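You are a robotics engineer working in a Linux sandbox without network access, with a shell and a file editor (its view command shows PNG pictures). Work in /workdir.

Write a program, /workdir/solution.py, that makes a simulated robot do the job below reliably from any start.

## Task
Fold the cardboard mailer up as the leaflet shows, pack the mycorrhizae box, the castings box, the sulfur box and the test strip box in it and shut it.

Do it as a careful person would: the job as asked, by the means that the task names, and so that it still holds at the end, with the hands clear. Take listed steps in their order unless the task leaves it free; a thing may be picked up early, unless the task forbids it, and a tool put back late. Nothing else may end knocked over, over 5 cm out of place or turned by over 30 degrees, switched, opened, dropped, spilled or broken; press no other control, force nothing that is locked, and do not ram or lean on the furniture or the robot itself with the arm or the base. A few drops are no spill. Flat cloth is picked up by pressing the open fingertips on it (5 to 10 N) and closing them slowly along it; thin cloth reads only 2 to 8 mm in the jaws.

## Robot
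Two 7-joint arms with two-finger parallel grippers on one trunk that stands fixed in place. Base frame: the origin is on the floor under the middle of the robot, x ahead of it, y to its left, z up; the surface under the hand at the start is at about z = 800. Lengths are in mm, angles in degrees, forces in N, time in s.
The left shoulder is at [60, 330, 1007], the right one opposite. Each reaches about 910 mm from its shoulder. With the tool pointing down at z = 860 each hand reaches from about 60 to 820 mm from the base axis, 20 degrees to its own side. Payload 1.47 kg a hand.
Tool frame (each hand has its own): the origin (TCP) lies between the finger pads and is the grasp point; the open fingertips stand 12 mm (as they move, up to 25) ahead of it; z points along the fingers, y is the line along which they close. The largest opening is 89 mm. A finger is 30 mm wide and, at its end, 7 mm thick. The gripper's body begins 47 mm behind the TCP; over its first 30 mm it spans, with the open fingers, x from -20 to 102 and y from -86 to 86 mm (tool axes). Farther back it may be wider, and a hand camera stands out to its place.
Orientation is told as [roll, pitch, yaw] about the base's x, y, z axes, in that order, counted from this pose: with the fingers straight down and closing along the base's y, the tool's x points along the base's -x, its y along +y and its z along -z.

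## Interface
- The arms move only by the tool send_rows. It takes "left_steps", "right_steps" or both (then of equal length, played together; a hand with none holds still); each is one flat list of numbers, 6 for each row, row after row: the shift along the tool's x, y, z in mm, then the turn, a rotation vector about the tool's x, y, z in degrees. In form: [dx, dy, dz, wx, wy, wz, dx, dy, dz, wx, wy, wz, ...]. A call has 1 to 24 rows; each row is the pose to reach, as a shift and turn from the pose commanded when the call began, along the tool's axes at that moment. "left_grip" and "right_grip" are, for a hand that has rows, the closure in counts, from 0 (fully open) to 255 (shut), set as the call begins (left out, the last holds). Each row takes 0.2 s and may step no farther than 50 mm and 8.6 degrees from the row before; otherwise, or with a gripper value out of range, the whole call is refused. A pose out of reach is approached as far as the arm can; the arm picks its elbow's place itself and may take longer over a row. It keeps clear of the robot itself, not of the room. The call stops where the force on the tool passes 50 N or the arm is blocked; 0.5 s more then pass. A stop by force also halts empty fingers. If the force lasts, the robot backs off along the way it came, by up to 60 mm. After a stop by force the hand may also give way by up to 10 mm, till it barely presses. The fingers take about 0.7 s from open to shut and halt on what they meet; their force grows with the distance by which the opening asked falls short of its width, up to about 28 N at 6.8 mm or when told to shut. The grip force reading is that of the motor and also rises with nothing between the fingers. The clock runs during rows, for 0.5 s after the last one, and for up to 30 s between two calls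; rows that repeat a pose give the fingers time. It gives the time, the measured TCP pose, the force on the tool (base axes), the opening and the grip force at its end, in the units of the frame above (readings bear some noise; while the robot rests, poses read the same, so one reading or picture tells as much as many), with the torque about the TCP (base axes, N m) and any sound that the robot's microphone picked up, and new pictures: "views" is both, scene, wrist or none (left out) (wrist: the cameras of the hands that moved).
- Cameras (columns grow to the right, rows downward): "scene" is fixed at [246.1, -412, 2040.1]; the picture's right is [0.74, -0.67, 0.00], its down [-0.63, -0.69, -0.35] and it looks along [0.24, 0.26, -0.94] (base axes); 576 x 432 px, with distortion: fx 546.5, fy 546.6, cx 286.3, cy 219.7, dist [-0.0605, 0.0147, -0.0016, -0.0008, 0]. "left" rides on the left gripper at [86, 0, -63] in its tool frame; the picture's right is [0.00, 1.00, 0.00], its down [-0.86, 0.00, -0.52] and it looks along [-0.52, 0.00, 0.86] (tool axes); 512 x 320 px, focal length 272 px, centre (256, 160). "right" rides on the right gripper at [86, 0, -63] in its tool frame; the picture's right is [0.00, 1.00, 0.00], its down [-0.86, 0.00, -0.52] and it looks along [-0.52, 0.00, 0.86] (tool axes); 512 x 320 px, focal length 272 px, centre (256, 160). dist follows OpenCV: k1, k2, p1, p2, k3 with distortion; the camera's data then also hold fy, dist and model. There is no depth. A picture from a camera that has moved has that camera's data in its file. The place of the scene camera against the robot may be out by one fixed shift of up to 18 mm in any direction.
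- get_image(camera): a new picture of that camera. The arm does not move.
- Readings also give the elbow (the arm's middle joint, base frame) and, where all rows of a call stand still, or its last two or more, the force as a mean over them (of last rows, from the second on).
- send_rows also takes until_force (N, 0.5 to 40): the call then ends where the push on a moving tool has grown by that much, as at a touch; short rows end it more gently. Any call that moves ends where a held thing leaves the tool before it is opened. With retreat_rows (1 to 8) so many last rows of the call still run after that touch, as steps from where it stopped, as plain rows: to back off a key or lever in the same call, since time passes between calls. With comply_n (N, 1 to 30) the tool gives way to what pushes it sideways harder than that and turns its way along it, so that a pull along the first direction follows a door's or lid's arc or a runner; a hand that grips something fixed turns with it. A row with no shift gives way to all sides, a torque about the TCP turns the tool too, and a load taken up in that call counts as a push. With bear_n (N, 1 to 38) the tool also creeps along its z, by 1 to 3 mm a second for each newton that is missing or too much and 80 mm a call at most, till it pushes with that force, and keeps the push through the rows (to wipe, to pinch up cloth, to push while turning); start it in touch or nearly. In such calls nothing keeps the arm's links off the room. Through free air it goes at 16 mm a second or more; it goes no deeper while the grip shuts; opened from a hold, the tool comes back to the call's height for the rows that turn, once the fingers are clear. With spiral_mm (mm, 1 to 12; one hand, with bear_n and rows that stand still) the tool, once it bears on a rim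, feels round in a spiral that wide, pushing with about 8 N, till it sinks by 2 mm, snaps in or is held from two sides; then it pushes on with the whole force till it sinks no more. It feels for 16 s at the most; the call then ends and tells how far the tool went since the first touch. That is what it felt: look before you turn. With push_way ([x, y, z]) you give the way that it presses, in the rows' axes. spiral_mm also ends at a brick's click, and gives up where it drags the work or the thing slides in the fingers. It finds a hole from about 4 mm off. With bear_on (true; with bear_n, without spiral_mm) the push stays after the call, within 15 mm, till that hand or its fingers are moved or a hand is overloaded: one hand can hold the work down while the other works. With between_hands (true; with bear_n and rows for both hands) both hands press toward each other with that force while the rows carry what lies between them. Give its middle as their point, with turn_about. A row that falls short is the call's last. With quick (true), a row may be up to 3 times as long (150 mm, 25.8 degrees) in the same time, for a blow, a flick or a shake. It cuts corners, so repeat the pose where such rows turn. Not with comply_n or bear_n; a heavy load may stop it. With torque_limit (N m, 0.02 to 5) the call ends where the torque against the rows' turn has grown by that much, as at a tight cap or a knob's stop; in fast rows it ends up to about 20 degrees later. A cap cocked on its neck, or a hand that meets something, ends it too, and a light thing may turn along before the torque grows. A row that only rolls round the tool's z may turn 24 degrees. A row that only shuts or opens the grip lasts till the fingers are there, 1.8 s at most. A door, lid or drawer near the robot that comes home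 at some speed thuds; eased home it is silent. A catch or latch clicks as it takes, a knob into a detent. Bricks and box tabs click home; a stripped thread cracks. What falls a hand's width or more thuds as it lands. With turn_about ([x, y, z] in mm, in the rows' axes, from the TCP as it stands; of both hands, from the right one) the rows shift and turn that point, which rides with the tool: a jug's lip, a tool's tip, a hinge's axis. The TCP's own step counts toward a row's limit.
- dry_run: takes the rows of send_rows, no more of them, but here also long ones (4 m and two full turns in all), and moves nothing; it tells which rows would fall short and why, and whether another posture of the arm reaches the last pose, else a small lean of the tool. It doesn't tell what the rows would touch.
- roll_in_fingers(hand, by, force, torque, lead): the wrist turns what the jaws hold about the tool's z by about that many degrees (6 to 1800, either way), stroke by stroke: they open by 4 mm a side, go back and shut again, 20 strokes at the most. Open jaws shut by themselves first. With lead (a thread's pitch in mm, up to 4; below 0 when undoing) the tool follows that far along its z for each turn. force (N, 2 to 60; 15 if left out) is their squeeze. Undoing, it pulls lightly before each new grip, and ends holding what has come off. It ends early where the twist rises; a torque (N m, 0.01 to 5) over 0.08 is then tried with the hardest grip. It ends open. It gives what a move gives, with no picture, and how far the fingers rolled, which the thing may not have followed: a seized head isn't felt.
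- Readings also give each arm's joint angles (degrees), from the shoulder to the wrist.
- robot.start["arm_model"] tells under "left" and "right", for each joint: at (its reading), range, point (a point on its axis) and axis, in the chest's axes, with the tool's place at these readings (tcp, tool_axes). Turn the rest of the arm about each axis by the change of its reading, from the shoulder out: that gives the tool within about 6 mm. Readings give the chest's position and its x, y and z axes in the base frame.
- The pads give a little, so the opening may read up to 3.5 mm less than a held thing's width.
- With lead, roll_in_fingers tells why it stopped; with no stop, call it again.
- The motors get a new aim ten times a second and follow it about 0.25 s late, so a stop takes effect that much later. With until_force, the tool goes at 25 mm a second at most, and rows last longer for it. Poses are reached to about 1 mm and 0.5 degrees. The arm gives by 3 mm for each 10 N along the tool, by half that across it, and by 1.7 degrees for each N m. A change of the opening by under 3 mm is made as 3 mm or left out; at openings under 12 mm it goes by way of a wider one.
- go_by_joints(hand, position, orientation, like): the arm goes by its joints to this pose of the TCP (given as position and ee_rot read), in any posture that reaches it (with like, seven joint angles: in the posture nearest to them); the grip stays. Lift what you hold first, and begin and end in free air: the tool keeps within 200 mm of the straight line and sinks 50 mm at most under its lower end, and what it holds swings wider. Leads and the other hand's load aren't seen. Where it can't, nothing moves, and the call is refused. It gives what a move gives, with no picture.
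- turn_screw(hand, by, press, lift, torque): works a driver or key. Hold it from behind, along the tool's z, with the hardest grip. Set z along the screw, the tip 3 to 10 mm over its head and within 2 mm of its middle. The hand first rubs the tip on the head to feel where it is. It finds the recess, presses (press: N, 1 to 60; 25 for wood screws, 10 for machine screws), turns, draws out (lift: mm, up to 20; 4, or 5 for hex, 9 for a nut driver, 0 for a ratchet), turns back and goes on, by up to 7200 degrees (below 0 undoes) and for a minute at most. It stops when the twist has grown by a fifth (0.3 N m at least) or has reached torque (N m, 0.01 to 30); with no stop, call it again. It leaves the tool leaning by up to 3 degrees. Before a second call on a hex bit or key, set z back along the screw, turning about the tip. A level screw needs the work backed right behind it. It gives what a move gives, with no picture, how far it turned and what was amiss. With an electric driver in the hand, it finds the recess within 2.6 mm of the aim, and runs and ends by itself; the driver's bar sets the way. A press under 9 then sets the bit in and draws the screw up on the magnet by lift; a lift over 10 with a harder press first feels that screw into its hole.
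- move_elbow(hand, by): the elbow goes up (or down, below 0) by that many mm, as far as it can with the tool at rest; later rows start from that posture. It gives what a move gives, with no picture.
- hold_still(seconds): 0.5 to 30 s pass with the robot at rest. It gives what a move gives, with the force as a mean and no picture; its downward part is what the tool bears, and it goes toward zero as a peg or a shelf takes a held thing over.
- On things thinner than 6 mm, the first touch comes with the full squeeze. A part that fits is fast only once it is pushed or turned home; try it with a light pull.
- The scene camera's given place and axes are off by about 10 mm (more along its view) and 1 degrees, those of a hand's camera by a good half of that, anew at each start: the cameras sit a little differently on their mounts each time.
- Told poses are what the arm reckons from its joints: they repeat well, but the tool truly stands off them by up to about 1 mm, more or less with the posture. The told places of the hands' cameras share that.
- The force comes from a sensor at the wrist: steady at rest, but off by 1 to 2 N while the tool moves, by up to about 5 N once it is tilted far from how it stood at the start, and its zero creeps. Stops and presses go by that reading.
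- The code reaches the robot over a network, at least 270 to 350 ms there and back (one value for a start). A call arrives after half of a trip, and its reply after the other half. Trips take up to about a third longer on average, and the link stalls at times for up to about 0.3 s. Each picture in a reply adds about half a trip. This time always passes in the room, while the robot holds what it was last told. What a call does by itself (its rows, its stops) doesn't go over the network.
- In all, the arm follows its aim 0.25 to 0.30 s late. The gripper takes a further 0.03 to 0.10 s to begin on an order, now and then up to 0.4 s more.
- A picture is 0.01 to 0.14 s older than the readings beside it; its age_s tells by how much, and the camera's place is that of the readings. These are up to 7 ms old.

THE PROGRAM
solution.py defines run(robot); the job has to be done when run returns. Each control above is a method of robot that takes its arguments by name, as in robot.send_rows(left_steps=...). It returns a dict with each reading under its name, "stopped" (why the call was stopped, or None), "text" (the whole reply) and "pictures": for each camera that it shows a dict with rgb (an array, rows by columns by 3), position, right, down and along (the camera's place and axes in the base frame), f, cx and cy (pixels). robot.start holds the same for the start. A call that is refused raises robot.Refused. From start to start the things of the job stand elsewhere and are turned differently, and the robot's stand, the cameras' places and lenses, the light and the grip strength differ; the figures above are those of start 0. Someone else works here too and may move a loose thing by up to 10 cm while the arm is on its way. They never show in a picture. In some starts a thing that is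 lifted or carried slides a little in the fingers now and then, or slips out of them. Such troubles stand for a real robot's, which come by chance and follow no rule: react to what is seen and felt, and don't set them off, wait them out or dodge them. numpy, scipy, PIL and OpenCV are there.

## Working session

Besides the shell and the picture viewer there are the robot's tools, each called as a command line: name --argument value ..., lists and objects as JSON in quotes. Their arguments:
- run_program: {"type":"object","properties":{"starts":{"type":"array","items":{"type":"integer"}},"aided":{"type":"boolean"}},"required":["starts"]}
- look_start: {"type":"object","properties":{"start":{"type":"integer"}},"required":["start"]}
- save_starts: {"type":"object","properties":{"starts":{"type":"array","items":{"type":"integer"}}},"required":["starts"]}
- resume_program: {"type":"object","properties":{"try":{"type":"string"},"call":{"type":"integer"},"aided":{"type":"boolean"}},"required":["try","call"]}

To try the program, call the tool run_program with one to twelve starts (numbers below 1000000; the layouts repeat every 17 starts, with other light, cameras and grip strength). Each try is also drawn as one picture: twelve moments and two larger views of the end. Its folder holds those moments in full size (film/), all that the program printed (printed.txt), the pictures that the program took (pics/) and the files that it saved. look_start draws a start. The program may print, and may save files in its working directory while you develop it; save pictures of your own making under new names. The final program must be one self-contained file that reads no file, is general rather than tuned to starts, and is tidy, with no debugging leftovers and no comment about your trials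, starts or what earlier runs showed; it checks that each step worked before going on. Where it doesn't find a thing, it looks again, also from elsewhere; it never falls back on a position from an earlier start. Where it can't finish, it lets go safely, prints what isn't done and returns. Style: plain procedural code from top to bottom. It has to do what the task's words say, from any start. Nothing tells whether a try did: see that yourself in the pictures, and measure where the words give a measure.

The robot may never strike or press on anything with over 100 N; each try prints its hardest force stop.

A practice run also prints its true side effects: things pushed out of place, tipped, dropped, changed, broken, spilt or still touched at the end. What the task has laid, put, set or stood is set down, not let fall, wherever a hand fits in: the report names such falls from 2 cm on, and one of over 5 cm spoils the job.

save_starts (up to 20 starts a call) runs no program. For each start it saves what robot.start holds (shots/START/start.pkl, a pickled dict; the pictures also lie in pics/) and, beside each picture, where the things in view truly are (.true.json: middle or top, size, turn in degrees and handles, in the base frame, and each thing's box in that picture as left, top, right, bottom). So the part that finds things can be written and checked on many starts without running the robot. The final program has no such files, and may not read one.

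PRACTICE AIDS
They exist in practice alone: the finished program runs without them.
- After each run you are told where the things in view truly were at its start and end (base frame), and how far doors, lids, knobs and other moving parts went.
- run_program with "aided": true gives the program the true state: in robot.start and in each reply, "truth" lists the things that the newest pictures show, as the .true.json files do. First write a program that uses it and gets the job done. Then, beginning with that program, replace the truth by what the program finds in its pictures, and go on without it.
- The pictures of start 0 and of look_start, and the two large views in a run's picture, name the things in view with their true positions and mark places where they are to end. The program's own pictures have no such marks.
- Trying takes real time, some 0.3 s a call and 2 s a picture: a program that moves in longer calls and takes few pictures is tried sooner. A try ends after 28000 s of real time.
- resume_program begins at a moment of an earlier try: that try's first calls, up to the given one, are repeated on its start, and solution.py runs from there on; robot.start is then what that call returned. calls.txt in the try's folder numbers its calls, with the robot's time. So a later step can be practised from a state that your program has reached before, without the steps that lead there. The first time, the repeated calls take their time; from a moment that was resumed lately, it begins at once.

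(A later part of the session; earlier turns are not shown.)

```bash
cd /workdir && cat src/c_sight.py && cat dev/dbg.py dev/m9b.py dev/mock.py pl.sh
```

```text
# ---------------------------------------------------------------- sight

def mailer_solids(known):
    """The corners of each panel, as a slab 3 mm thick, in the base frame."""
    placed = {None: (turn(0, 0, known['yaw']), np.array([known['x'], known['y'], TABLE]))}
    solids = {}
    for name, (parent, point, axis, outline) in PANELS.items():
        axes, origin = placed[parent]
        bent, point = turn(axis[0] * known[name], axis[1] * known[name], 0), np.array([*point, 1.5])
        axes, origin = placed[name] = axes @ bent, origin + axes @ (point - bent @ point)
        solids[name] = np.array([(u, v, z) for z in (0, 3) for u, v in outline]) @ axes.T + origin
    return solids


def box_solids(known):
    """The corners of the box that is being looked for."""
    corners = np.array([(x, y, z) for x in (-0.5, 0.5) for y in (-0.5, 0.5) for z in (-0.5, 0.5)]) * BOX_SIZE
    axes = turn(0, 0, known['box yaw']) @ turn(known['box roll'], 0, 0)
    return {'box': corners @ axes.T + [known['box x'], known['box y'], known['box z']]}


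def hand_solids(looking):
    """Generous hulls round the fingers, and round the body of the hand that is not looking."""
    solids = []
    for s in HAND:
        (position, axes), half = measured(s), opening(s) / 2
        tip = reach(opening(s)) + 2
        hulls = [[(x, side * y, z) for x in (-19, 19) for y, z in ((half - 3, tip), (half + 11, tip), (half - 3, -47), (half + 42, -47))]
                 for side in (1, -1)]
        if s != looking:
            hulls.append([(x, y, z) for x in (-45, 45) for y in (-60, 60) for z in (-45, -260)])
            hulls.append([(x, y, z) for x in (0, 115) for y in (-30, 30) for z in (-45, -110)])
        solids += [np.array(hull) @ axes.T + position for hull in hulls]
    return solids


def project(view, points, known=KNOWN):
    error = [known[view['hand'], k] for k in range(8)]
    seen = ((points - view['position'] - [*error[6:], 0]) @ view['axes'] - error[:3]) @ turn(*error[3:6])
    return view['f'] * seen[..., :2] / np.maximum(seen[..., 2:], 5) + view['centre']


def paint(shape, outlines):
    mask = np.zeros(shape, np.uint8)
    for outline in outlines:
        cv2.fillConvexPoly(mask, cv2.convexHull(np.round(np.clip(outline, -2e3, 2e3) * 16).astype(np.int32)), 1, shift=4)
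    return mask


def sample(image, places, outside=0):
    return cv2.remap(image, places.astype(np.float32), None, cv2.INTER_LINEAR, borderValue=outside)


def read_picture(s, picture):
    """A hand camera's picture as log colours against the table's, with the camera's place and what the hands leave free."""
    smooth = cv2.GaussianBlur(picture['rgb'].astype(np.float32), (0, 0), 0.7)
    colour = np.log(smooth + 4)
    unclipped = colour[smooth.max(2) < 245]
    colour -= np.median(unclipped[unclipped[:, 2] >= np.percentile(unclipped[:, 2], 85)], axis=0)
    view = {'hand': HAND[s], 'colour': colour, 'position': np.array(picture['position']), 'f': picture['f'],
            'axes': np.array([picture['right'], picture['down'], picture['along']]).T,
            'centre': np.array([picture['cx'], picture['cy']]) - 0.5}
    clouds = [np.linspace(solid[:, None], solid[None], 12).reshape(-1, 3) for solid in hand_solids(s)]
    clouds = [cloud[(cloud - view['position']) @ view['axes'][:, 2] > 10] for cloud in clouds]
    view['free'] = 1 - paint(colour.shape[:2], [project(view, cloud) for cloud in clouds if len(cloud)])
    return view


def card_tint(colour):
    return colour[..., 0] - colour[..., 2]


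def box_tint(name):
    direction, floor, gain = BOXES[name]
    sine, cosine = sincos(direction)

    def tint(colour):
        red, blue = colour[..., 0] - colour[..., 1], colour[..., 1] - colour[..., 2]
        return np.float32(np.maximum(gain * (red * cosine + blue * sine - 0.8 * abs(blue * cosine - red * sine) - floor), 0))
    return tint


def search(view, model, tint, prefix, level, radius, yaws):
    """Puts a thing where, within the radius of its present place, its outline best encloses its tint.
    Returns the share of the outline's inside that has the tint, less the share of the surroundings."""
    centre, cell, eye = np.array([KNOWN[prefix + 'x'], KNOWN[prefix + 'y']]), 2.5, view['position']
    shapes = []
    for yaw in yaws:
        solids = model({**KNOWN, prefix + 'yaw': yaw}).values()
        shapes.append([((eye + (solid - eye) * (level - eye[2]) / np.minimum(solid[:, 2:] - eye[2], -60))[:, :2] - centre) / cell
                       for solid in solids])
    half, margin = int(max(np.abs(np.vstack(shape)).max() for shape in shapes)) + 7, int(radius / cell)
    steps = np.arange(-half - margin, half + margin + 1) * cell
    plane = np.stack(np.broadcast_arrays(centre[0] + steps, centre[1] + steps[:, None], level), axis=-1)
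    strength = np.clip(tint(view['colour']) * 5 - 0.6, 0, 1) * view['free']
    top, best = sample(np.float32(strength), project(view, plane)), (-1, 0, 0, 0)
    for yaw, shape in zip(yaws, shapes):
        inside = paint((2 * half + 1,) * 2, [outline + half for outline in shape])
        ring = cv2.dilate(inside, np.ones((13, 13))) - inside
        _, score, _, place = cv2.minMaxLoc(cv2.matchTemplate(top, np.float32(inside / inside.sum() - ring / ring.sum()), cv2.TM_CCORR))
        best = max(best, (score, *(centre + (np.array(place) - margin) * cell), yaw))
    KNOWN.update(zip((prefix + 'x', prefix + 'y', prefix + 'yaw'), best[1:]))
    return best[0]


def outline_points(view, solids):
    """Points on the solids' common outline: their place, outward normal, and the two corners they lie between."""
    corners = [project(view, solid).astype(np.float32) for solid in solids.values()]
    covered = paint(view['free'].shape, corners)
    found, first = [], 0
    for pixels in corners:
        hull = cv2.convexHull(pixels, returnPoints=False).ravel()
        for i, j in zip(hull, np.roll(hull, -1)):
            edge = pixels[j] - pixels[i]
            length = np.linalg.norm(edge)
            for at in np.arange(2.5, min(length, 1500) - 2, 3):
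                found.append([*(pixels[i] + edge * at / length), edge[1] / length, -edge[0] / length, first + i, first + j])
        first += len(pixels)
    found = np.array(found).reshape(-1, 6)
    across = found[:, None, :2] + found[:, None, 2:4] * np.array([-3, 2, 4])[:, None]
    return found[sample(view['free'], across).all(1) & ~sample(covered, across[:, 1:]).any(1)]


def find_edges(tint, points, span):
    """How far out along each normal the tint falls to the table's; NaN where it does not within the span."""
    offsets = np.arange(-span - 2, span + 2.1, 0.5)
    profile = sample(tint, points[:, None, :2] + points[:, None, 2:4] * offsets[:, None], np.nan)
    inside, outside = (profile[:, :-8] + profile[:, 2:-6]) / 2, (profile[:, 6:-2] + profile[:, 8:]) / 2
    fall = np.nan_to_num(inside - outside)
    score = fall * ((outside < 0.25) & (inside > 0.2)) / (1 + (offsets[4:-4] / span) ** 2 / 2)
    rows, best = np.arange(len(points)), np.clip(score.argmax(1), 1, fall.shape[1] - 2)
    before, peak, after = (fall[rows, best + k] for k in (-1, 0, 1))
    between = np.clip((after - before) / np.maximum(2 * (2 * peak - before - after), 1e-6), -1, 1)
    return np.where(score[rows, best] > 0.12, offsets[4:-4][best] + between / 2, np.nan)


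def fit(views, model, tint, loose, spans=(14, 8, 4, 3)):
    """Moves the loose entries of KNOWN (name: how far it may well be off) till the model's outline lies on the
    edges in the views. Returns the share of the outline that was found there."""
    names, spread = list(loose), np.array(list(loose.values()), float)
    start = np.array([KNOWN[name] for name in names])
    tints = [tint(view['colour']) for view in views]
    change = np.zeros(len(names))

    def misfit(change, matches):
        known = {**KNOWN, **dict(zip(names, start + change * spread))}
        corners, parts = np.vstack(list(model(known).values())), []
        for view, (places, first, second) in zip(views, matches):
            pixels = project(view, corners, known)
            edge, arm = pixels[second] - pixels[first], places - pixels[first]
            parts.append((edge[:, 0] * arm[:, 1] - edge[:, 1] * arm[:, 0]) / np.linalg.norm(edge, axis=1))
        return np.concatenate(parts)

    for span in spans:
        matches, expected = [], 0
        for view, image in zip(views, tints):
            points = outline_points(view, model(KNOWN))
            expected += len(points)
            offset = find_edges(image, points, span) if len(points) else np.zeros(0)
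            points, offset = points[np.isfinite(offset)], offset[np.isfinite(offset)]
            matches.append((points[:, :2] + points[:, 2:4] * offset[:, None], *points[:, 4:].T.astype(int)))
        errors = misfit(change, matches)
        slopes = np.array([misfit(change + step, matches) - errors for step in 0.01 * np.eye(len(names))]).T / 0.01
        step = np.zeros(len(names))
        for scale in np.geomspace(span, span / 5, 8):
            weights = 0.3 / (1 + ((errors + slopes @ step) / scale) ** 2)
            step = -np.linalg.solve(slopes.T * weights @ slopes + np.eye(len(names)), slopes.T * weights @ errors + change)
        change += step
        KNOWN.update(zip(names, start + change * spread))
    return np.sum(np.abs(errors + slopes @ step) < 1.5) / max(expected, 20)


def take_view(robot, s):
    LAST.update(robot.get_image(camera=HAND[s]))
    return read_picture(s, LAST['pictures'][HAND[s]])


def scan_creases(view, names):
    """Sets each of these creases to the angle at which the model best covers the card in the view."""
    gain = (np.clip(card_tint(view['colour']) * 5 - 0.6, 0, 1) - 0.5) * view['free']
    for name in names:
        scores = {}
        for angle in [KNOWN[name], *range(-8, 130, 6)]:
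            outlines = [project(view, solid) for solid in mailer_solids({**KNOWN, name: angle}).values()]
            scores[angle] = np.sum(gain * paint(gain.shape, outlines)) - 1.5 * abs(angle - KNOWN[name])
        KNOWN[name] = max(scores, key=scores.get)


def locate(view, creases):
    """Finds the mailer's place and these creases' angles in a view. If it is not near where it was, looks farther.
    With its back wall only a little bent it may rest on the lid instead of the floor."""
    before, found = dict(KNOWN), []
    for farther in (False, True):
        for tipped in [0, KNOWN['back']][:1 + (15 < KNOWN['back'] < 40)]:
            KNOWN['floor'] = tipped
            if farther:
                search(view, mailer_solids, card_tint, '', TABLE, 140, KNOWN['yaw'] + np.arange(-32, 33, 4))
            loose = {'x': 8, 'y': 8, 'yaw': 4, **{name: 1.5 for name in PANELS if KNOWN[name]}}
            fit([view], mailer_solids, card_tint, {'x': 8, 'y': 8, 'yaw': 4}, (12, 6))
            scan_creases(view, creases)
            share = fit([view], mailer_solids, card_tint, {**loose, **dict.fromkeys(creases, 8)}, (8, 5, 3, 3))
            if share > 0.8:
                return True
            found.append((share, dict(KNOWN)))
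            KNOWN.update(before)
    share, known = max(found, key=lambda entry: entry[0])
    if share > 0.65:
        KNOWN.update(known)
    return share > 0.65


def look(robot, s, expected):
    """Looks at the mailer, from a second place too if need be, and measures the creases that have been worked."""
    KNOWN.update(expected)
    for aside in (False, True):
        swing(robot, s, standby(s, s * 270 * aside))
        go(robot, s, [tip(0, s * 175, 185, s * 270, 0, s * 15) if aside else tip(-50, s * 160, 170, 0, 0, s * 22)], 89)
        found = locate(take_view(robot, s), expected)
        go(robot, s, [standby(s, s * 270 * aside)])
        if found:
            return
    raise RuntimeError('the mailer is not to be seen')


def find_box(view, name, near, radius):
    """Looks for a box, flat or on its side, within a radius of a place and notes where it lies.
    Returns the share of its outline that was found."""
    best, tint, shape = 0, box_tint(name), view['free'].shape
    for roll, height in ((0, 10), (90, 19)):
        KNOWN.update({'box x': near[0], 'box y': near[1], 'box z': TABLE + height, 'box roll': roll})
        if search(view, box_solids, tint, 'box ', TABLE + height, radius, range(-90, 90, 10)) < 0.08:
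            continue
        around = cv2.dilate(paint(shape, [project(view, box_solids(KNOWN)['box'])]), np.ones((15, 15)))
        tinted = np.argwhere(cv2.medianBlur(tint(view['colour']), 3) * around > 0.15)[:, ::-1]
        silhouette = cv2.GaussianBlur(np.float32(paint(shape, [tinted] if len(tinted) else [])), (0, 0), 1)
        share = fit([view], box_solids, lambda colour: silhouette, {'box x': 10, 'box y': 10, 'box yaw': 15}, (8, 5, 3, 3))
        if share > best + 0.15:
            best, PLACES[name] = share, np.array([KNOWN['box x'], KNOWN['box y'], KNOWN['box yaw']])
    return best


# ======== practice layer
import sys, pickle, traceback, os
_LOG = open('log.txt', 'w')
def _log(*a):
    _LOG.write(' '.join(str(x) for x in a) + '\n'); _LOG.flush()
_TN = {'front wall': 'front', 'back wall': 'back', 'lid': 'lid', 'tuck flap': 'tuck'}
for _w in ('left', 'right'):
    _TN.update({_w + ' ' + a: _w + ' ' + b for a, b in (('front ear', 'front ear'), ('back ear', 'back ear'), ('lid wing', 'wing'), ('outer wall', 'wall'), ('wall top', 'rim'), ('inner wall', 'lining'))})
def _short(n): return {'front': 'F', 'back': 'B', 'lid': 'LID', 'tuck': 'TUCK'}.get(n) or n[0] + {'front ear': 'fe', 'back ear': 'be', 'wing': 'wg', 'wall': 'w', 'rim': 'rim', 'lining': 'lin'}[n.split(' ', 1)[1]]
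_TRUE = {}; _SHOWN = {}; _VIEWS = []; _N = [0]; _BOX = {}
def _f(a): return '(' + ','.join('%.0f' % x if abs(x) > 9.5 else '%.1f' % x for x in a).replace('-0.0', '0').replace('0.0,', '0,') + ')'
def _truth(r):
    for t in r.get('truth', []):
        n = t['name'].replace('cardboard mailer ', '')
        if 'now' in t and n in _TN: _TRUE[_TN[n]] = t['now']
        if t['name'] == 'cardboard mailer' and 'centre' in t: _TRUE.update(x=t['centre'][0], y=t['centre'][1], yaw=(t['yaw'] + 270) % 360 - 180, tilt=t['tilt'])
        if n in BOXES and 'centre' in t: _BOX[n] = (*t['centre'], t['yaw'], t['tilt'])
def _caller():
    f = sys._getframe(2); names = []
    while f:
        if f.f_code.co_name not in ('move', 'send', 'go', 'call', '<genexpr>', '<listcomp>', 'take_view', 'wait') and not f.f_code.co_name.startswith('_'): names.append('%s:%d' % (f.f_code.co_name, f.f_lineno))
        f = f.f_back
    return names[0]
class _Proxy:
    def __init__(self, robot):
        self.robot = robot; self.Refused = robot.Refused; self.start = dict(robot.start); self.start.setdefault('arm_model', _MODEL)
    def __getattr__(self, name):
        def call(**kw):
            who = _caller()
            with open('state.pkl', 'ab') as f: pickle.dump((_N[0], dict(KNOWN), dict(PLACES), dict(AIM), dict(_TRUE), dict(_BOX)), f)
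            try: r = getattr(self.robot, name)(**kw)
            except self.Refused as e:
                _log('REFUSED', who, name, str(e)[:300]); raise
            _N[0] += 1; _truth(r); LAST.update(r); o = '%d %s' % (_N[0], who)
            for s, h in HAND.items():
                if h + '_steps' in kw or kw.get('hand') == h:
                    p, R = present(s); o += ' %s%s' % (h[0].upper(), _f(p + R[:, 2] * reach(opening(s))))
                    if np.linalg.norm(r[h + '_force']) > 1: o += ' F' + _f(r[h + '_force'])
                    o += ' w%.0f' % opening(s)
                    if name == 'go_by_joints': o += ' J%s' % np.round(r[h + '_joint angles']).astype(int).tolist() + (' WANTED %s' % np.round(kw['like']).astype(int).tolist() if np.abs(np.array(kw['like']) - r[h + '_joint angles']).max() > 15 else '')
                elif np.linalg.norm(r.get(h + '_force', 0)) > 4: o += ' [%s %s]' % (h[0], _f(r[h + '_force']))
            for n in PANELS:
                if n in _TRUE and abs(_TRUE[n] - _SHOWN.get(n, 0)) > 1.2: _SHOWN[n] = _TRUE[n]; o += ' %s=%.0f' % (_short(n), _TRUE[n])
            if 'x' in _TRUE:
                now = np.array([_TRUE[k] for k in ('x', 'y', 'yaw', 'tilt')])
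                if np.abs(now - _SHOWN.get('at', 0)).max() > 1.5: _SHOWN['at'] = now; o += ' @%s' % now.astype(int).tolist()
            note = [l for l in r['text'].split('\n') if l and not l.startswith(('t:', 'left_', 'right_', 'chest', 'left joints', 'right joints', 'stops so far'))]
            if note and name != 'get_image': o += ' NOTE ' + ' '.join(note)[:260]
            _log(o)
            return r
        return call
_take_view, _locate, _find_box, _look, _survey = take_view, locate, find_box, look, survey
def take_view(robot, s):
    v = _take_view(robot, s); v['n'] = _N[0]
    pic = {k: x for k, x in LAST['pictures'][HAND[s]].items()}; pic['rgb'] = cv2.imencode('.png', pic['rgb'])[1]
    with open('views.pkl', 'ab') as f:
        pickle.dump(dict(n=_N[0], who=[x.name for x in traceback.extract_stack()[-5:-1]], s=s, pic=pic, known=dict(KNOWN), places=dict(PLACES), true=dict(_TRUE), box=dict(_BOX), last={k: x for k, x in LAST.items() if k.startswith(('left_', 'right_'))}), f)
    return v
def _err():
    return _f([KNOWN[k] - _TRUE[k] for k in ('x', 'y', 'yaw')]) if 'x' in _TRUE else _f([KNOWN[k] for k in ('x', 'y', 'yaw')])
_fit = fit; _Q = [0]
def fit(*a):
    _Q[0] = _fit(*a); return _Q[0]
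def locate(view, creases):
    ok = _locate(view, creases)
    _log('   SEEN', ok, '%.2f' % _Q[0], 'err', _err(), ' '.join('%s=%.0f/%.0f' % (_short(n), KNOWN[n], _TRUE.get(n, -99)) for n in PANELS if n in creases or abs(KNOWN[n] - _TRUE.get(n, KNOWN[n])) > 5))
    if _HELP and 'x' in _TRUE:
        if not ok or max(abs(KNOWN[k] - _TRUE[k]) for k in ('x', 'y', 'yaw')) > 2.5: KNOWN.update({k: _TRUE[k] for k in ('x', 'y', 'yaw')}); _log('   HELPED')
        KNOWN.update({n: _TRUE[n] for n in PANELS if n in _TRUE and abs(KNOWN[n] - _TRUE[n]) > 5})
        return True
    return ok
_carry_out = carry_out
def carry_out(robot, words, *a):
    if _FROM[0] and _FROM[0] not in words: return True
    _FROM[0] = None; _log('==', words, 't=%.0f' % LAST['t'])
    ok = _carry_out(robot, words, *a)
    if _UPTO and _UPTO in words: raise SystemExit
    return ok
def print(*a): _log('!!', *a); sys.stdout.write(' '.join(map(str, a))[:200] + '\n')
def find_box(view, name, *a):
    q = _find_box(view, name, *a); t = _BOX.get(name)
    if q: _log('   BOX', name[:4], '%.2f' % q, 'at', _f(to_mailer([*PLACES[name][:2], 800])[:2]), *(('err', _f([*(PLACES[name][:2] - t[:2]), (PLACES[name][2] - t[3] + 90) % 180 - 90]), 'z', t[2], 'tilt', t[4]) if t else ()))
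    else: _log('   BOX', name[:4], 'not found')
    return q
def survey(robot):
    _survey(robot); _log('   SURVEY err', _err(), np.round([[KNOWN[w, k] for k in range(8)] for w in HAND.values()], 1).tolist())
def _resume(robot, run, n):
    with open('/workdir/runs/%s/state.pkl' % run, 'rb') as f:
        while True:
            st = pickle.load(f)
            if st[0] == n: break
    KNOWN.update(st[1]); PLACES.update(st[2]); LAST.update(robot.start); _N[0] = n
    AIM.update(st[3] if len(st) > 3 else {s: measured(s) for s in HAND})
    if len(st) > 4: _TRUE.update(st[4]); _BOX.update(st[5]); _SHOWN.update(st[4])
_run = run
def run(robot):
    _truth(robot.start); robot = _Proxy(robot)
    try: _main(robot)
    except SystemExit: pass
    except Exception: _log(traceback.format_exc())
    _log('END', ' '.join('%s=%.0f' % (_short(n), _TRUE[n]) for n in PANELS if n in _TRUE), {n[:4]: _f([*to_mailer(b[:3]), b[4]]) for n, b in _BOX.items()})
def _from(run_name, n, words):
    def main(robot):
        _resume(robot, run_name, n); _FROM[0] = words; keep = dict(AIM); _run(robot)
    return main
_main = _run; _HELP = False; _FROM = [None]; _UPTO = None
_MODEL = {'left': {'at': [63.6, -34.5, -24.66, 118.48, -13.76, 93.37, -137.86], 'range': [[-175.0, 175.0], [-116.0, 118.0], [-175.0, 175.0], [-3.0, 181.0], [-175.0, 175.0], [-95.0, 178.0], [-175.0, 175.0]], 'point': [[60.0, 330.0, 0.0], [60.0, 330.0, 0.0], [-13.8, 478.7, 241.5], [23.3, 453.2, 268.5], [286.2, 240.8, 364.0], [286.2, 240.8, 364.0], [342.7, 190.0, 267.1]], 'axis': [[0.0, 0.0, -1.0], [0.8957, 0.4446, 0.0], [0.2518, -0.5073, -0.8241], [0.6611, 0.7121, -0.2364], [-0.7413, 0.6685, -0.0594], [0.6696, 0.7427, 0.0011], [-0.0011, -0.0004, 1.0]], 'slides': [False, False, False, False, False, False, False], 'tcp': [342.9, 190.0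, 117.3], 'tool_axes': [[-1.0, -0.0018, -0.0011], [-0.0018, 1.0, 0.0004], [0.0011, 0.0004, -1.0]]}, 'right': {'at': [45.85, -8.82, -16.71, 114.41, -2.65, 74.06, -149.93], 'range': [[-175.0, 175.0], [-116.0, 118.0], [-175.0, 175.0], [-3.0, 181.0], [-175.0, 175.0], [-95.0, 178.0], [-175.0, 175.0]], 'point': [[60.0, -330.0, 0.0], [60.0, -330.0, 0.0], [28.7, -362.2, 289.5], [74.1, -337.1, 297.2], [379.4, -164.6, 277.6], [379.4, -164.6, 277.6], [445.2, -126.6, 180.6]], 'axis': [[0.0, 0.0, 1.0], [-0.7175, 0.6965, 0.0], [-0.1068, -0.1101, 0.9882], [-0.4893, 0.871, 0.0441], [0.8323, 0.4815, -0.2747], [-0.5008, 0.8656, -0.0003], [0.0, -0.0003, -1.0]], 'slides': [False, False, False, False, False, False, False], 'tcp': [445.2, -126.6, 30.8], 'tool_axes': [[-1.0, 0.0003, 0.0], [0.0003, 1.0, -0.0003], [0.0, -0.0003, -1.0]]}}
"""Smoke test: runs solution.py on a robot that follows its rows exactly, with sight stubbed."""
import pickle, sys, os, numpy as np, traceback
from scipy.spatial.transform import Rotation as Rot
os.makedirs('/tmp/mock', exist_ok=True); os.chdir('/tmp/mock')
G = {'__name__': 'sol'}; exec(compile(open('/workdir/solution.py').read(), 'solution.py', 'exec'), G)
D = np.diag([-1., 1, -1])
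class Robot:
    class Refused(Exception): pass
    def __init__(s):
        s.start = pickle.load(open('/workdir/shots/0/start.pkl', 'rb')); s.r = {k: v for k, v in s.start.items() if k not in ('arm_model', 'pictures')}; s.n = 0; s.ask = {}
    def reply(s, dt):
        s.n += 1; s.r['t'] += dt + 0.85; s.r['stopped'] = None; s.r['text'] = 'heard: click' if s.n % 7 == 0 else ''
        return dict(s.r, pictures={})
    def send_rows(s, **kw):
        for h in ('left', 'right'):
            if h + '_steps' not in kw: continue
            rows = np.array(kw[h + '_steps']).reshape(-1, 6); assert 1 <= len(rows) <= 24
            prev = np.zeros(6)
            for r in rows:
                assert np.linalg.norm(r[:3] - prev[:3]) <= 50 and np.degrees((Rot.from_rotvec(prev[3:], degrees=True).inv() * Rot.from_rotvec(r[3:], degrees=True)).magnitude()) <= 8.6
                prev = r
            R = Rot.from_euler('xyz', s.r[h + '_ee_rot'], degrees=True).as_matrix() @ D
            s.r[h + '_position'] = (np.array(s.r[h + '_position']) + R @ prev[:3]).tolist()
            s.r[h + '_ee_rot'] = Rot.from_matrix(R @ Rot.from_rotvec(prev[3:], degrees=True).as_matrix() @ D).as_euler('xyz', degrees=True).tolist()
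            if h + '_grip' in kw:
                assert 0 <= kw[h + '_grip'] <= 255
                w = float(np.interp(kw[h + '_grip'], G['COUNTS'][::-1], G['OPENINGS'][::-1])); s.r[h + '_width'] = 61 if 56 < w < 58 else max(w, 3)
        return s.reply(0.2 * len(rows))
    def go_by_joints(s, hand, position, orientation, like):
        s.r[hand + '_position'] = position; s.r[hand + '_ee_rot'] = orientation; s.r[hand + '_joint angles'] = like; return s.reply(3)
    def hold_still(s, seconds): return s.reply(seconds)
    def get_image(s, camera): return {'text': '', 'stopped': None, 'pictures': {camera: s.start['pictures'][camera]}}
BOX = {'mycorrhizae box': (450, 260, 5), 'castings box': (570, 200, -10), 'sulfur box': (450, -260, 20), 'test strip box': (580, -280, 0)}
def find_box(view, name, near, radius):
    inside = np.hypot(near[0] - G['KNOWN']['x'], near[1] - G['KNOWN']['y']) < 60
    k = list(BOX).index(name)
    G['PLACES'][name] = np.array((G['KNOWN']['x'] + (28, -17)[k % 2], G['KNOWN']['y'] + (33, -33)[k // 2], 90) if inside else BOX[name], float); return 0.9
missed = {}
def require(c, why):
    if not c: missed[why] = missed.get(why, 0) + 1
pre = '_' if '_locate' in G else ''
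G.update({pre + 'locate': lambda *a: True, 'search': lambda *a: 1, pre + 'fit': lambda *a: 1, pre + 'find_box': find_box, 'require': require})
r = Robot(); G['run'](r); print('calls', r.n, 't %.0f' % r.r['t'], missed)
if os.path.exists('log.txt') and pre: os.system("grep -A30 '^Traceback' log.txt; grep '^!!' log.txt")
#!/bin/sh
d=$(ls -d /workdir/runs/$1* | tail -1); echo $d; cut -c1-${3:-200} $d/log.txt | grep -E "${2:-.}"
```

```bash
cd /workdir && ls; ls -d */069* 2>/dev/null; ls start0 start0/pics
```

```text
__pycache__
dev
mk.sh
pics
pl.sh
runs
shots
solution.py
src
start0
v
runs/069_start12
runs/069_start16
runs/069_start3
runs/069_start5
start0:
pics

start0/pics:
000_left.json
000_left.png
000_right.json
000_right.png
000_scene.json
000_scene.png
```

```bash
cd /workdir && awk '/== shut the lid/{p=1} p' runs/069_start16/log.txt | cut -c1-260 | head -120
```

```text
== shut the lid t=884
368 swing:244 L(-8.3,216,149) F(-1.0,0,-1.0) w24 J[-65, 30, 70, 99, -7, 88, 9]
369 shut_lid:1009 L(104,190,115) w71
370 swing:244 R(-50,-210,184) w89 J[120, -23, -81, 113, -24, 72, -44]
371 shut_lid:1013 R(43,-57,203) w46 NOTE right hand out of reach, approached as far as the arm can: row 6 (row 6: the arm is stretched; short by 23.0 mm and 0.0 degrees)
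372 shut_lid:1014 R(42,-52,199) F(-0.6,-0.1,0.8) w46 NOTE right hand out of reach, approached as far as the arm can: row 2 (row 2: the arm is stretched; short by 9.0 mm and 0.0 degrees)
373 shut_lid:1015 R(41,-45,193) w46 NOTE right hand out of reach, approached as far as the arm can: row 1 (row 1: the arm is stretched; short by 21.0 mm and 0.0 degrees)
374 shut_lid:1016 L(75,-1.9,26) w71
375 shut_lid:1017 L(68,-0.8,27) w71 LID=2
376 shut_lid:1018 R(4.2,-21,151) F(-1.6,-6.5,13) w50 LID=12 @[515, 105, 2, 0]
377 shut_lid:1018 R(-20,-5.2,118) F(-0.8,-1.2,3.8) w49 LID=21 TUCK=79 @[515, 114, 0, 0] NOTE stopped in row 14 (right hand): the held thing left the tool; the commanded pose is now the measured one
378 shut_lid:1018 [l (4.2,-0.8,-2.6)] R(-17,0.4,92) F(-6.0,-5.9,14) w51 LID=36 TUCK=74 rwg=85 @[516, 115, 0, 6]
379 shut_lid:1019 R(-29,2.3,69) F(-6.4,-2.6,10) w50 B=88 LID=53 TUCK=72 lwg=88 rwg=88 @[515, 116, 0, 3]
380 shut_lid:1020 [l (10,-0.9,-4.6)] R(-37,4.9,83) F(-10,-2.2,16) w74 LID=58 TUCK=60 @[514, 118, -1, 18]
381 shut_lid:1021 [l (4.5,0.5,-2.3)] R(-40,1.1,56) F(-5.8,-3.4,6.0) w75 LID=71 TUCK=56 @[514, 118, 0, 10]
382 shut_lid:1022 R(-66,0.1,66) F(-2.0,-0.9,2.4) w71 B=91 LID=68 TUCK=45 @[513, 117, 0, 0] NOTE stopped in row 8 (right hand): the held thing left the tool; the commanded pose is now the measured one
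383 shut_lid:1022 R(-64,0.3,68) F(-2.4,-0.3,2.2) w71 @[516, 117, 1, 0]
384 shut_lid:1023 R(-67,-1.3,51) F(-1.1,-0.6,1.8) w70 LID=84
385 shut_lid:1024 R(-50,-210,176) w69 LID=46
386 shut_lid:1025 L(-51,211,176) F(-1.3,-0.2,-0.3) w71
387 swing:244 R(-50,-210,175) w69 J[120, -25, -81, 113, -25, 72, -133]
388 look:509 R(-51,-164,183) F(-1.0,0.3,0.5) w89
389 look:510
   SEEN True 0.94 err (-0.6,1.5,0.1) LID=44/46 TUCK=91/45
390 look:511 R(-49,-210,184) w89
!! Could not shut the lid: the lid does not stay shut
391 ease_off:769 R(-49,-211,183) w89
392 ease_off:770 R(-49,-211,183) w89
393 withdraw:1041 R(-80,-260,184) w89
394 swing:244 R(-50,-209,183) w89 J[126, -25, -84, 111, -26, 73, -131]
395 ease_off:769 L(-47,192,176) w71
396 ease_off:770 L(-48,192,182) w85
397 withdraw:1041 L(-80,261,182) w85
398 swing:244 L(-50,209,182) w85 J[-111, 30, 122, 126, -26, 73, -156]
399 swing:244 L(-50,210,182) w85 J[-111, 30, 122, 125, -26, 73, -156]
400 look:509 L(-50,165,183) w88
401 look:510
   SEEN True 0.99 err (-0.5,-0.6,0.2) LID=43/46 TUCK=47/45
402 look:511 L(-50,211,182) w88
403 swing:244 L(-4.5,221,161) w88 J[-67, 29, 70, 99, -7, 88, 7]
404 shut_lid:1009 L(104,189,116) w71
405 swing:244 R(-50,-210,184) w89 J[125, -24, -84, 112, -25, 73, -42]
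406 shut_lid:1013 R(-24,-0.8,149) w46
407 shut_lid:1014 R(-24,0.7,123) w46
408 shut_lid:1015 R(-25,-0.4,115) w46 TUCK=50
409 shut_lid:1016 L(75,-1.2,27) w71 LID=47
410 shut_lid:1017 L(66,-0.9,26) F(1.0,0.1,0.3) w71 @[514, 117, 2, 0]
411 shut_lid:1018 R(-20,0.5,84) F(-5.3,-1.1,3.0) w47 B=90 LID=68 TUCK=91 @[514, 117, 2, 5]
412 shut_lid:1019 [l (4.6,1.3,-1.1)] R(-30,1.4,67) F(-8.4,-3.2,6.3) w48 F=92 LID=77 TUCK=83 @[516, 118, 3, 0]
413 shut_lid:1020 R(-34,0.3,73) F(0.2,-1.9,2.0) w70 LID=68 TUCK=56 @[514, 117, 3, 0]
414 shut_lid:1021 R(-36,0.5,56) F(1.5,-0.6,7.1) w71 B=92 LID=86 TUCK=50
415 shut_lid:1022 R(-65,0.3,66) F(1.7,0,1.7) w70 LID=79 @[504, 116, 3, 0]
416 shut_lid:1023 R(-65,0,57) F(2.1,2.1,9.4) w71 LID=86 TUCK=45
417 shut_lid:1024 R(-51,-211,175) w70 LID=52
418 shut_lid:1025 L(-51,209,176) w71
419 swing:244 R(-50,-210,177) w70 J[125, -25, -84, 112, -26, 73, -131]
420 look:509 R(-50,-164,182) F(-0.4,-0.9,0.6) w88
421 look:510
   SEEN True 0.95 err (0.1,2.1,-0.5) LID=50/52 TUCK=91/45
422 look:511 R(-50,-211,182) F(0.8,-1.0,-0.2) w88
!! Could not shut the lid: the lid does not stay shut
423 ease_off:769 L(-35,209,176) w71
424 ease_off:770 L(-35,209,182) w85
425 withdraw:1041 L(-80,260,182) w85
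426 swing:244 L(-50,209,182) w85 J[-116, 31, 127, 129, -26, 73, -154]
427 ease_off:769 R(-50,-210,182) w88
428 ease_off:770 R(-50,-210,182) w88
429 withdraw:1041 R(-80,-260,184) w88
430 swing:244 R(-50,-210,184) w88 J[123, -25, -82, 112, -26, 73, -132]
431 swing:244 L(-50,209,181) w85 J[-116, 31, 127, 129, -26, 73, -154]
432 look:509 L(-50,165,182) w88
433 look:510
   SEEN True 1.00 err (-0.5,-0.1,-0.3) LID=51/52 TUCK=46/45
434 look:511 L(-50,210,183) w88
435 swing:244 L(-4.4,221,160) w88 J[-74, 27, 75, 104, -5, 86, 8]
436 shut_lid:1009 L(105,189,115) w71
437 swing:244 R(-50,-210,184) w88 J[122, -23, -81, 113, -24, 72, -44]
438 shut_lid:1013 R(-32,-0.4,138) w46
439 shut_lid:1014 R(-33,-0.3,111) w46
440 shut_lid:1015 R(-26,1.0,114) w46
441 shut_lid:1016 L(74,0.2,27) w71
442 shut_lid:1017 L(68,-1.4,27) w71
443 shut_lid:1018 [l (4.3,-0.1,-1.4)] R(-20,0.4,84) F(-5.4,-1.0,2.5) w47 B=90 LID=71 TUCK=82 @[504, 115, 4, 6]
444 shut_lid:1019 [l (4.6,1.0,-1.3)] R(-29,0.3,66) F(-6.7,-2.4,3.4) w47 LID=80 TUCK=79 @[506, 116, 4, 0]
445 shut_lid:1020 R(-34,-0.3,74) F(-0.5,-1.0,2.0) w69 LID=69 TUCK=54 @[503, 115, 5, 0]
446 shut_lid:1021 R(-36,0.4,57) F(1.4,-1.4,7.5) w70 B=92 LID=86 TUCK=49
447 shut_lid:1022 R(-64,0.5,66) F(0.2,0.5,1.9) w70 LID=79 @[494, 115, 4, 0]
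448 shut_lid:1023 R(-64,0.2,57) F(2.0,2.1,9.1) w71 LID=86 TUCK=45
449 shut_lid:1024 R(-51,-210,175) w69 LID=53
450 shut_lid:1025 L(-51,210,176) w71
451 swing:244 R(-49,-210,176) w69 J[122, -24, -81, 113, -26, 72, -133]
452 look:509 R(-51,-165,182) w88
453 look:510
   SEEN True 0.94 err (0.2,0.9,0.0) LID=52/53 TUCK=91/45
454 look:511 R(-50,-210,184) F(-0.7,0.7,-0.3) w88
!! Could not shut the lid: the lid does not stay shut
455 ease_off:769 R(-49,-210,183) w88
456 ease_off:770 R(-49,-210,183) w88
457 withdraw:1041 R(-81,-261,183) w88
458 swing:244 R(-50,-209,183) w88 J[120, -24, -79, 114, -25, 72, -134]
459 ease_off:769 L(-36,209,176) w71
460 ease_off:770 L(-35,210,181) w85
461 withdraw:1041 L(-80,260,182) w85
462 swing:244 L(-50,210,182) w85 J[-121, 33, 132, 132, -25, 73, -152]
463 swing:244 L(-50,210,182) w85 J[-121, 33, 132, 132, -25, 73, -152]
464 look:509 L(-50,164,183) w88
465 look:510
   SEEN True 1.00 err (0.1,-1.0,0.2) LID=52/53 TUCK=46/45
466 look:511 L(-51,210,182) w88
467 swing:244 L(-4.0,221,160) w88 J[-81, 25, 81, 109, -4, 84, 8]
468 shut_lid:1009 L(104,189,115) w71
469 swing:244 R(-50,-209,183) w88 J[119, -22, -79, 114, -23, 72, -46]
470 shut_lid:1013 R(-33,-1.9,135) w46
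471 shut_lid:1014 R(-35,0.5,109) w46
472 shut_lid:1015 R(-25,0.5,114) w46
473 shut_lid:1016 L(75,0.3,26) w71
474 shut_lid:1017 L(68,-0.3,28) w71
475 shut_lid:1018 [l (4.5,0.6,-1.6)] R(-20,0.5,83) F(-5.7,-0.8,2.3) w46 B=90 LID=73 TUCK=81 @[493, 115, 5, 6]
476 shut_lid:1019 [l (4.3,1.7,-1.0)] R(-29,0.6,66) F(-7.2,-2.7,4.3) w47 LID=81 TUCK=77 @[495, 116, 6, 0]
477 shut_lid:1020 R(-34,-0.8,73) F(0,-0.9,1.7) w69 LID=69 TUCK=54 @[493, 115, 6, 0]
```

```bash
cd /workdir && for r in 3 5 12; do echo "#### $r"; awk '/== shut the lid/{p=1} p' runs/069_start$r/log.txt | cut -c1-260 | head -40; done; grep -c "out of reach" runs/069*/log.txt
```

```text
#### 3
== shut the lid t=940
390 swing:244 R(-8.0,-216,149) w24 J[-60, 33, 68, 94, -10, 91, 7]
391 shut_lid:1009 R(104,-189,115) w71
392 swing:244 L(-50,209,183) w88 J[107, -21, -68, 119, -21, 71, -38]
393 shut_lid:1013 L(49,30,200) F(0.7,-0.7,0.6) w46 NOTE left hand out of reach, approached as far as the arm can: row 7 (row 7: the arm is stretched; short by 32.0 mm and 0.0 degrees)
394 shut_lid:1014 L(50,21,190) F(0.6,-0.9,0.3) w46 NOTE left hand out of reach, approached as far as the arm can: row 3 (row 3: the arm is stretched; short by 8.0 mm and 0.0 degrees)
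395 shut_lid:1015 L(-25,-0.6,115) F(0.4,-0.9,3.2) w46 B=92 LID=41 TUCK=65 lwg=87 rwg=86
396 shut_lid:1016 R(75,1.3,27) w71
397 shut_lid:1017 R(68,0.9,28) F(1.8,1.1,-0.1) w71
398 shut_lid:1018 L(-20,-0.4,84) F(-2.7,-0.5,3.4) w47 LID=53 TUCK=106 rwg=88
399 shut_lid:1019 L(-27,-0.2,65) F(-1.4,0.3,3.8) w46 LID=68 lwg=88
400 shut_lid:1020 L(-33,0.4,72) F(0.9,0.9,2.9) w70 F=90 TUCK=104
401 shut_lid:1021 L(-38,-0.4,55) F(0.8,0.8,5.0) w70 LID=88 TUCK=92
402 shut_lid:1022 L(-66,0.1,66) F(0.5,-0.8,0.6) w69
403 shut_lid:1023 L(-66,0.8,53) F(1.0,-2.1,3.0) w70 LID=90 TUCK=89
404 shut_lid:1024 L(-50,212,173) F(0.6,-0.7,0.5) w69
405 shut_lid:1025 R(-51,-209,176) w71
406 swing:244 L(-50,208,176) F(0.2,-0.9,0.8) w69 J[109, -23, -70, 119, -22, 71, -127]
407 look:509 L(-50,165,182) w88
408 look:510
   SEEN True 1.00 err (-0.3,-0.4,-0.1) LID=89/90
409 look:511 L(-49,211,182) w88
!! The mailer is folded, packed and shut.
END F=89 B=91 LID=90 TUCK=89 lfe=89 rfe=89 lbe=89 rbe=89 lwg=89 rwg=89 lw=90 rw=90 lrim=92 rrim=93 llin=87 rlin=86 {'myco': '(31,32,13,0.0)', 'cast': '(-13,33,13,0.0)', 'sulf': '(30,-35,13,0.0)', 'test': '(-12,-34,13,0.0)'}
#### 5
== shut the lid t=909
374 swing:244 L(-8.3,216,149) F(1.7,-0.6,1.1) w24 J[-71, 26, 79, 108, -1, 80, 16]
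375 shut_lid:1009 L(104,189,114) F(1.4,-1.1,1.5) w71
376 swing:244 R(-49,-209,183) F(-0.4,-0.7,1.2) w89 J[107, -22, -77, 115, -23, 72, -57]
377 shut_lid:1013 R(50,-12,199) F(-0.2,-0.5,1.7) w46 NOTE right hand out of reach, approached as far as the arm can: row 7 (row 7: the arm is stretched; short by 13.0 mm and 0.0 degrees)
378 shut_lid:1014 R(53,0.6,171) F(-0.6,-0.7,1.9) w46
379 shut_lid:1015 R(-24,0.1,115) F(-0.3,-1.4,4.8) w46 B=91 LID=41 TUCK=66 lwg=87 rwg=87
380 shut_lid:1016 L(74,-0.1,26) F(1.4,-0.8,1.0) w71
381 shut_lid:1017 L(69,-1.1,28) F(1.6,-0.5,1.2) w71
382 shut_lid:1018 R(-19,0.6,84) F(-3.6,-1.4,3.7) w46 LID=54 TUCK=106
383 shut_lid:1019 R(-26,0.5,66) F(-1.3,0.2,3.4) w46 LID=68 TUCK=103 lwg=88 rwg=88
384 shut_lid:1020 R(-33,-0.8,73) F(0.5,-0.9,3.0) w70
385 shut_lid:1021 R(-38,-0.2,54) F(0.5,-2.0,5.8) w70 LID=90 TUCK=90
386 shut_lid:1022 R(-66,0.3,66) F(-0.3,-0.6,1.1) w69
387 shut_lid:1023 R(-66,-0.9,53) F(0.8,0.7,3.6) w70
388 shut_lid:1024 R(-51,-210,174) F(-0.1,-0.4,1.2) w69
389 shut_lid:1025 L(-50,210,176) F(-1.4,0.2,-0.9) w71
390 swing:244 R(-49,-210,177) F(-0.4,-0.6,1.4) w69 J[108, -24, -77, 115, -24, 72, -147]
391 look:509 R(-50,-165,181) F(-0.3,-0.3,1.4) w88
392 look:510
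   SEEN True 0.98 err (-0.9,1.4,0.5) LID=89/90
393 look:511 R(-50,-211,183) F(-0.4,-0.9,1.2) w88
!! The mailer is folded, packed and shut.
END F=89 B=91 LID=90 TUCK=90 lfe=89 rfe=89 lbe=89 rbe=89 lwg=89 rwg=89 lw=90 rw=90 lrim=94 rrim=93 llin=86 rlin=86 {'myco': '(26,31,13,0.0)', 'cast': '(-17,32,13,0.0)', 'sulf': '(28,-35,13,0.0)', 'test': '(-17,-35,13,0.0)'}
#### 12
== shut the lid t=988
411 swing:244 L(-8.4,217,149) w24 J[99, -25, -90, 115, -1, 79, 17]
412 shut_lid:1009 L(105,189,114) w71
413 swing:244 R(-50,-210,184) w89 J[87, -23, -59, 123, -20, 71, -58]
414 shut_lid:1013 R(53,0.8,196) w46
415 shut_lid:1014 R(53,0.7,170) w46
416 shut_lid:1015 R(-25,0.4,114) F(0.2,0.5,1.1) w46 B=92 LID=42 TUCK=66 lwg=87 rwg=87
417 shut_lid:1016 L(74,-0.8,27) w71
418 shut_lid:1017 L(68,-0.9,27) w71
419 shut_lid:1018 R(-20,0.2,84) F(-3.2,-0.3,3.8) w46 LID=54 TUCK=103
420 shut_lid:1019 R(-26,-0.4,66) F(0,0.8,3.1) w46 LID=68 lwg=88 rwg=88
421 shut_lid:1020 R(-34,0.2,73) F(0.6,0.2,3.5) w70
422 shut_lid:1021 R(-37,0.2,53) F(0.4,-0.7,3.9) w70 LID=91 TUCK=89
423 shut_lid:1022 R(-65,-0.2,64) w69
424 shut_lid:1023 R(-67,-0.9,52) F(0.2,0.7,1.1) w69
425 shut_lid:1024 R(-50,-211,175) w69
426 shut_lid:1025 L(-50,209,177) F(0.7,0.6,0.4) w71
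427 swing:244 R(-50,-209,176) w69 J[89, -24, -60, 123, -22, 71, -146]
428 look:509 R(-49,-165,183) w88
429 look:510
   SEEN True 1.00 err (-0.3,0.5,-0.4) LID=89/92
430 look:511 R(-51,-210,182) w88
!! The mailer is folded, packed and shut.
END F=89 B=91 LID=92 TUCK=88 lfe=89 rfe=89 lbe=89 rbe=89 lwg=89 rwg=89 lw=90 rw=90 lrim=94 rrim=93 llin=86 rlin=86 {'myco': '(27,33,13,0.0)', 'cast': '(-18,31,13,0.0)', 'sulf': '(27,-34,13,0.0)', 'test': '(-16,-34,13,0.0)'}
runs/069_start12/log.txt:0
runs/069_start16/log.txt:3
runs/069_start3/log.txt:2
runs/069_start5/log.txt:1
```

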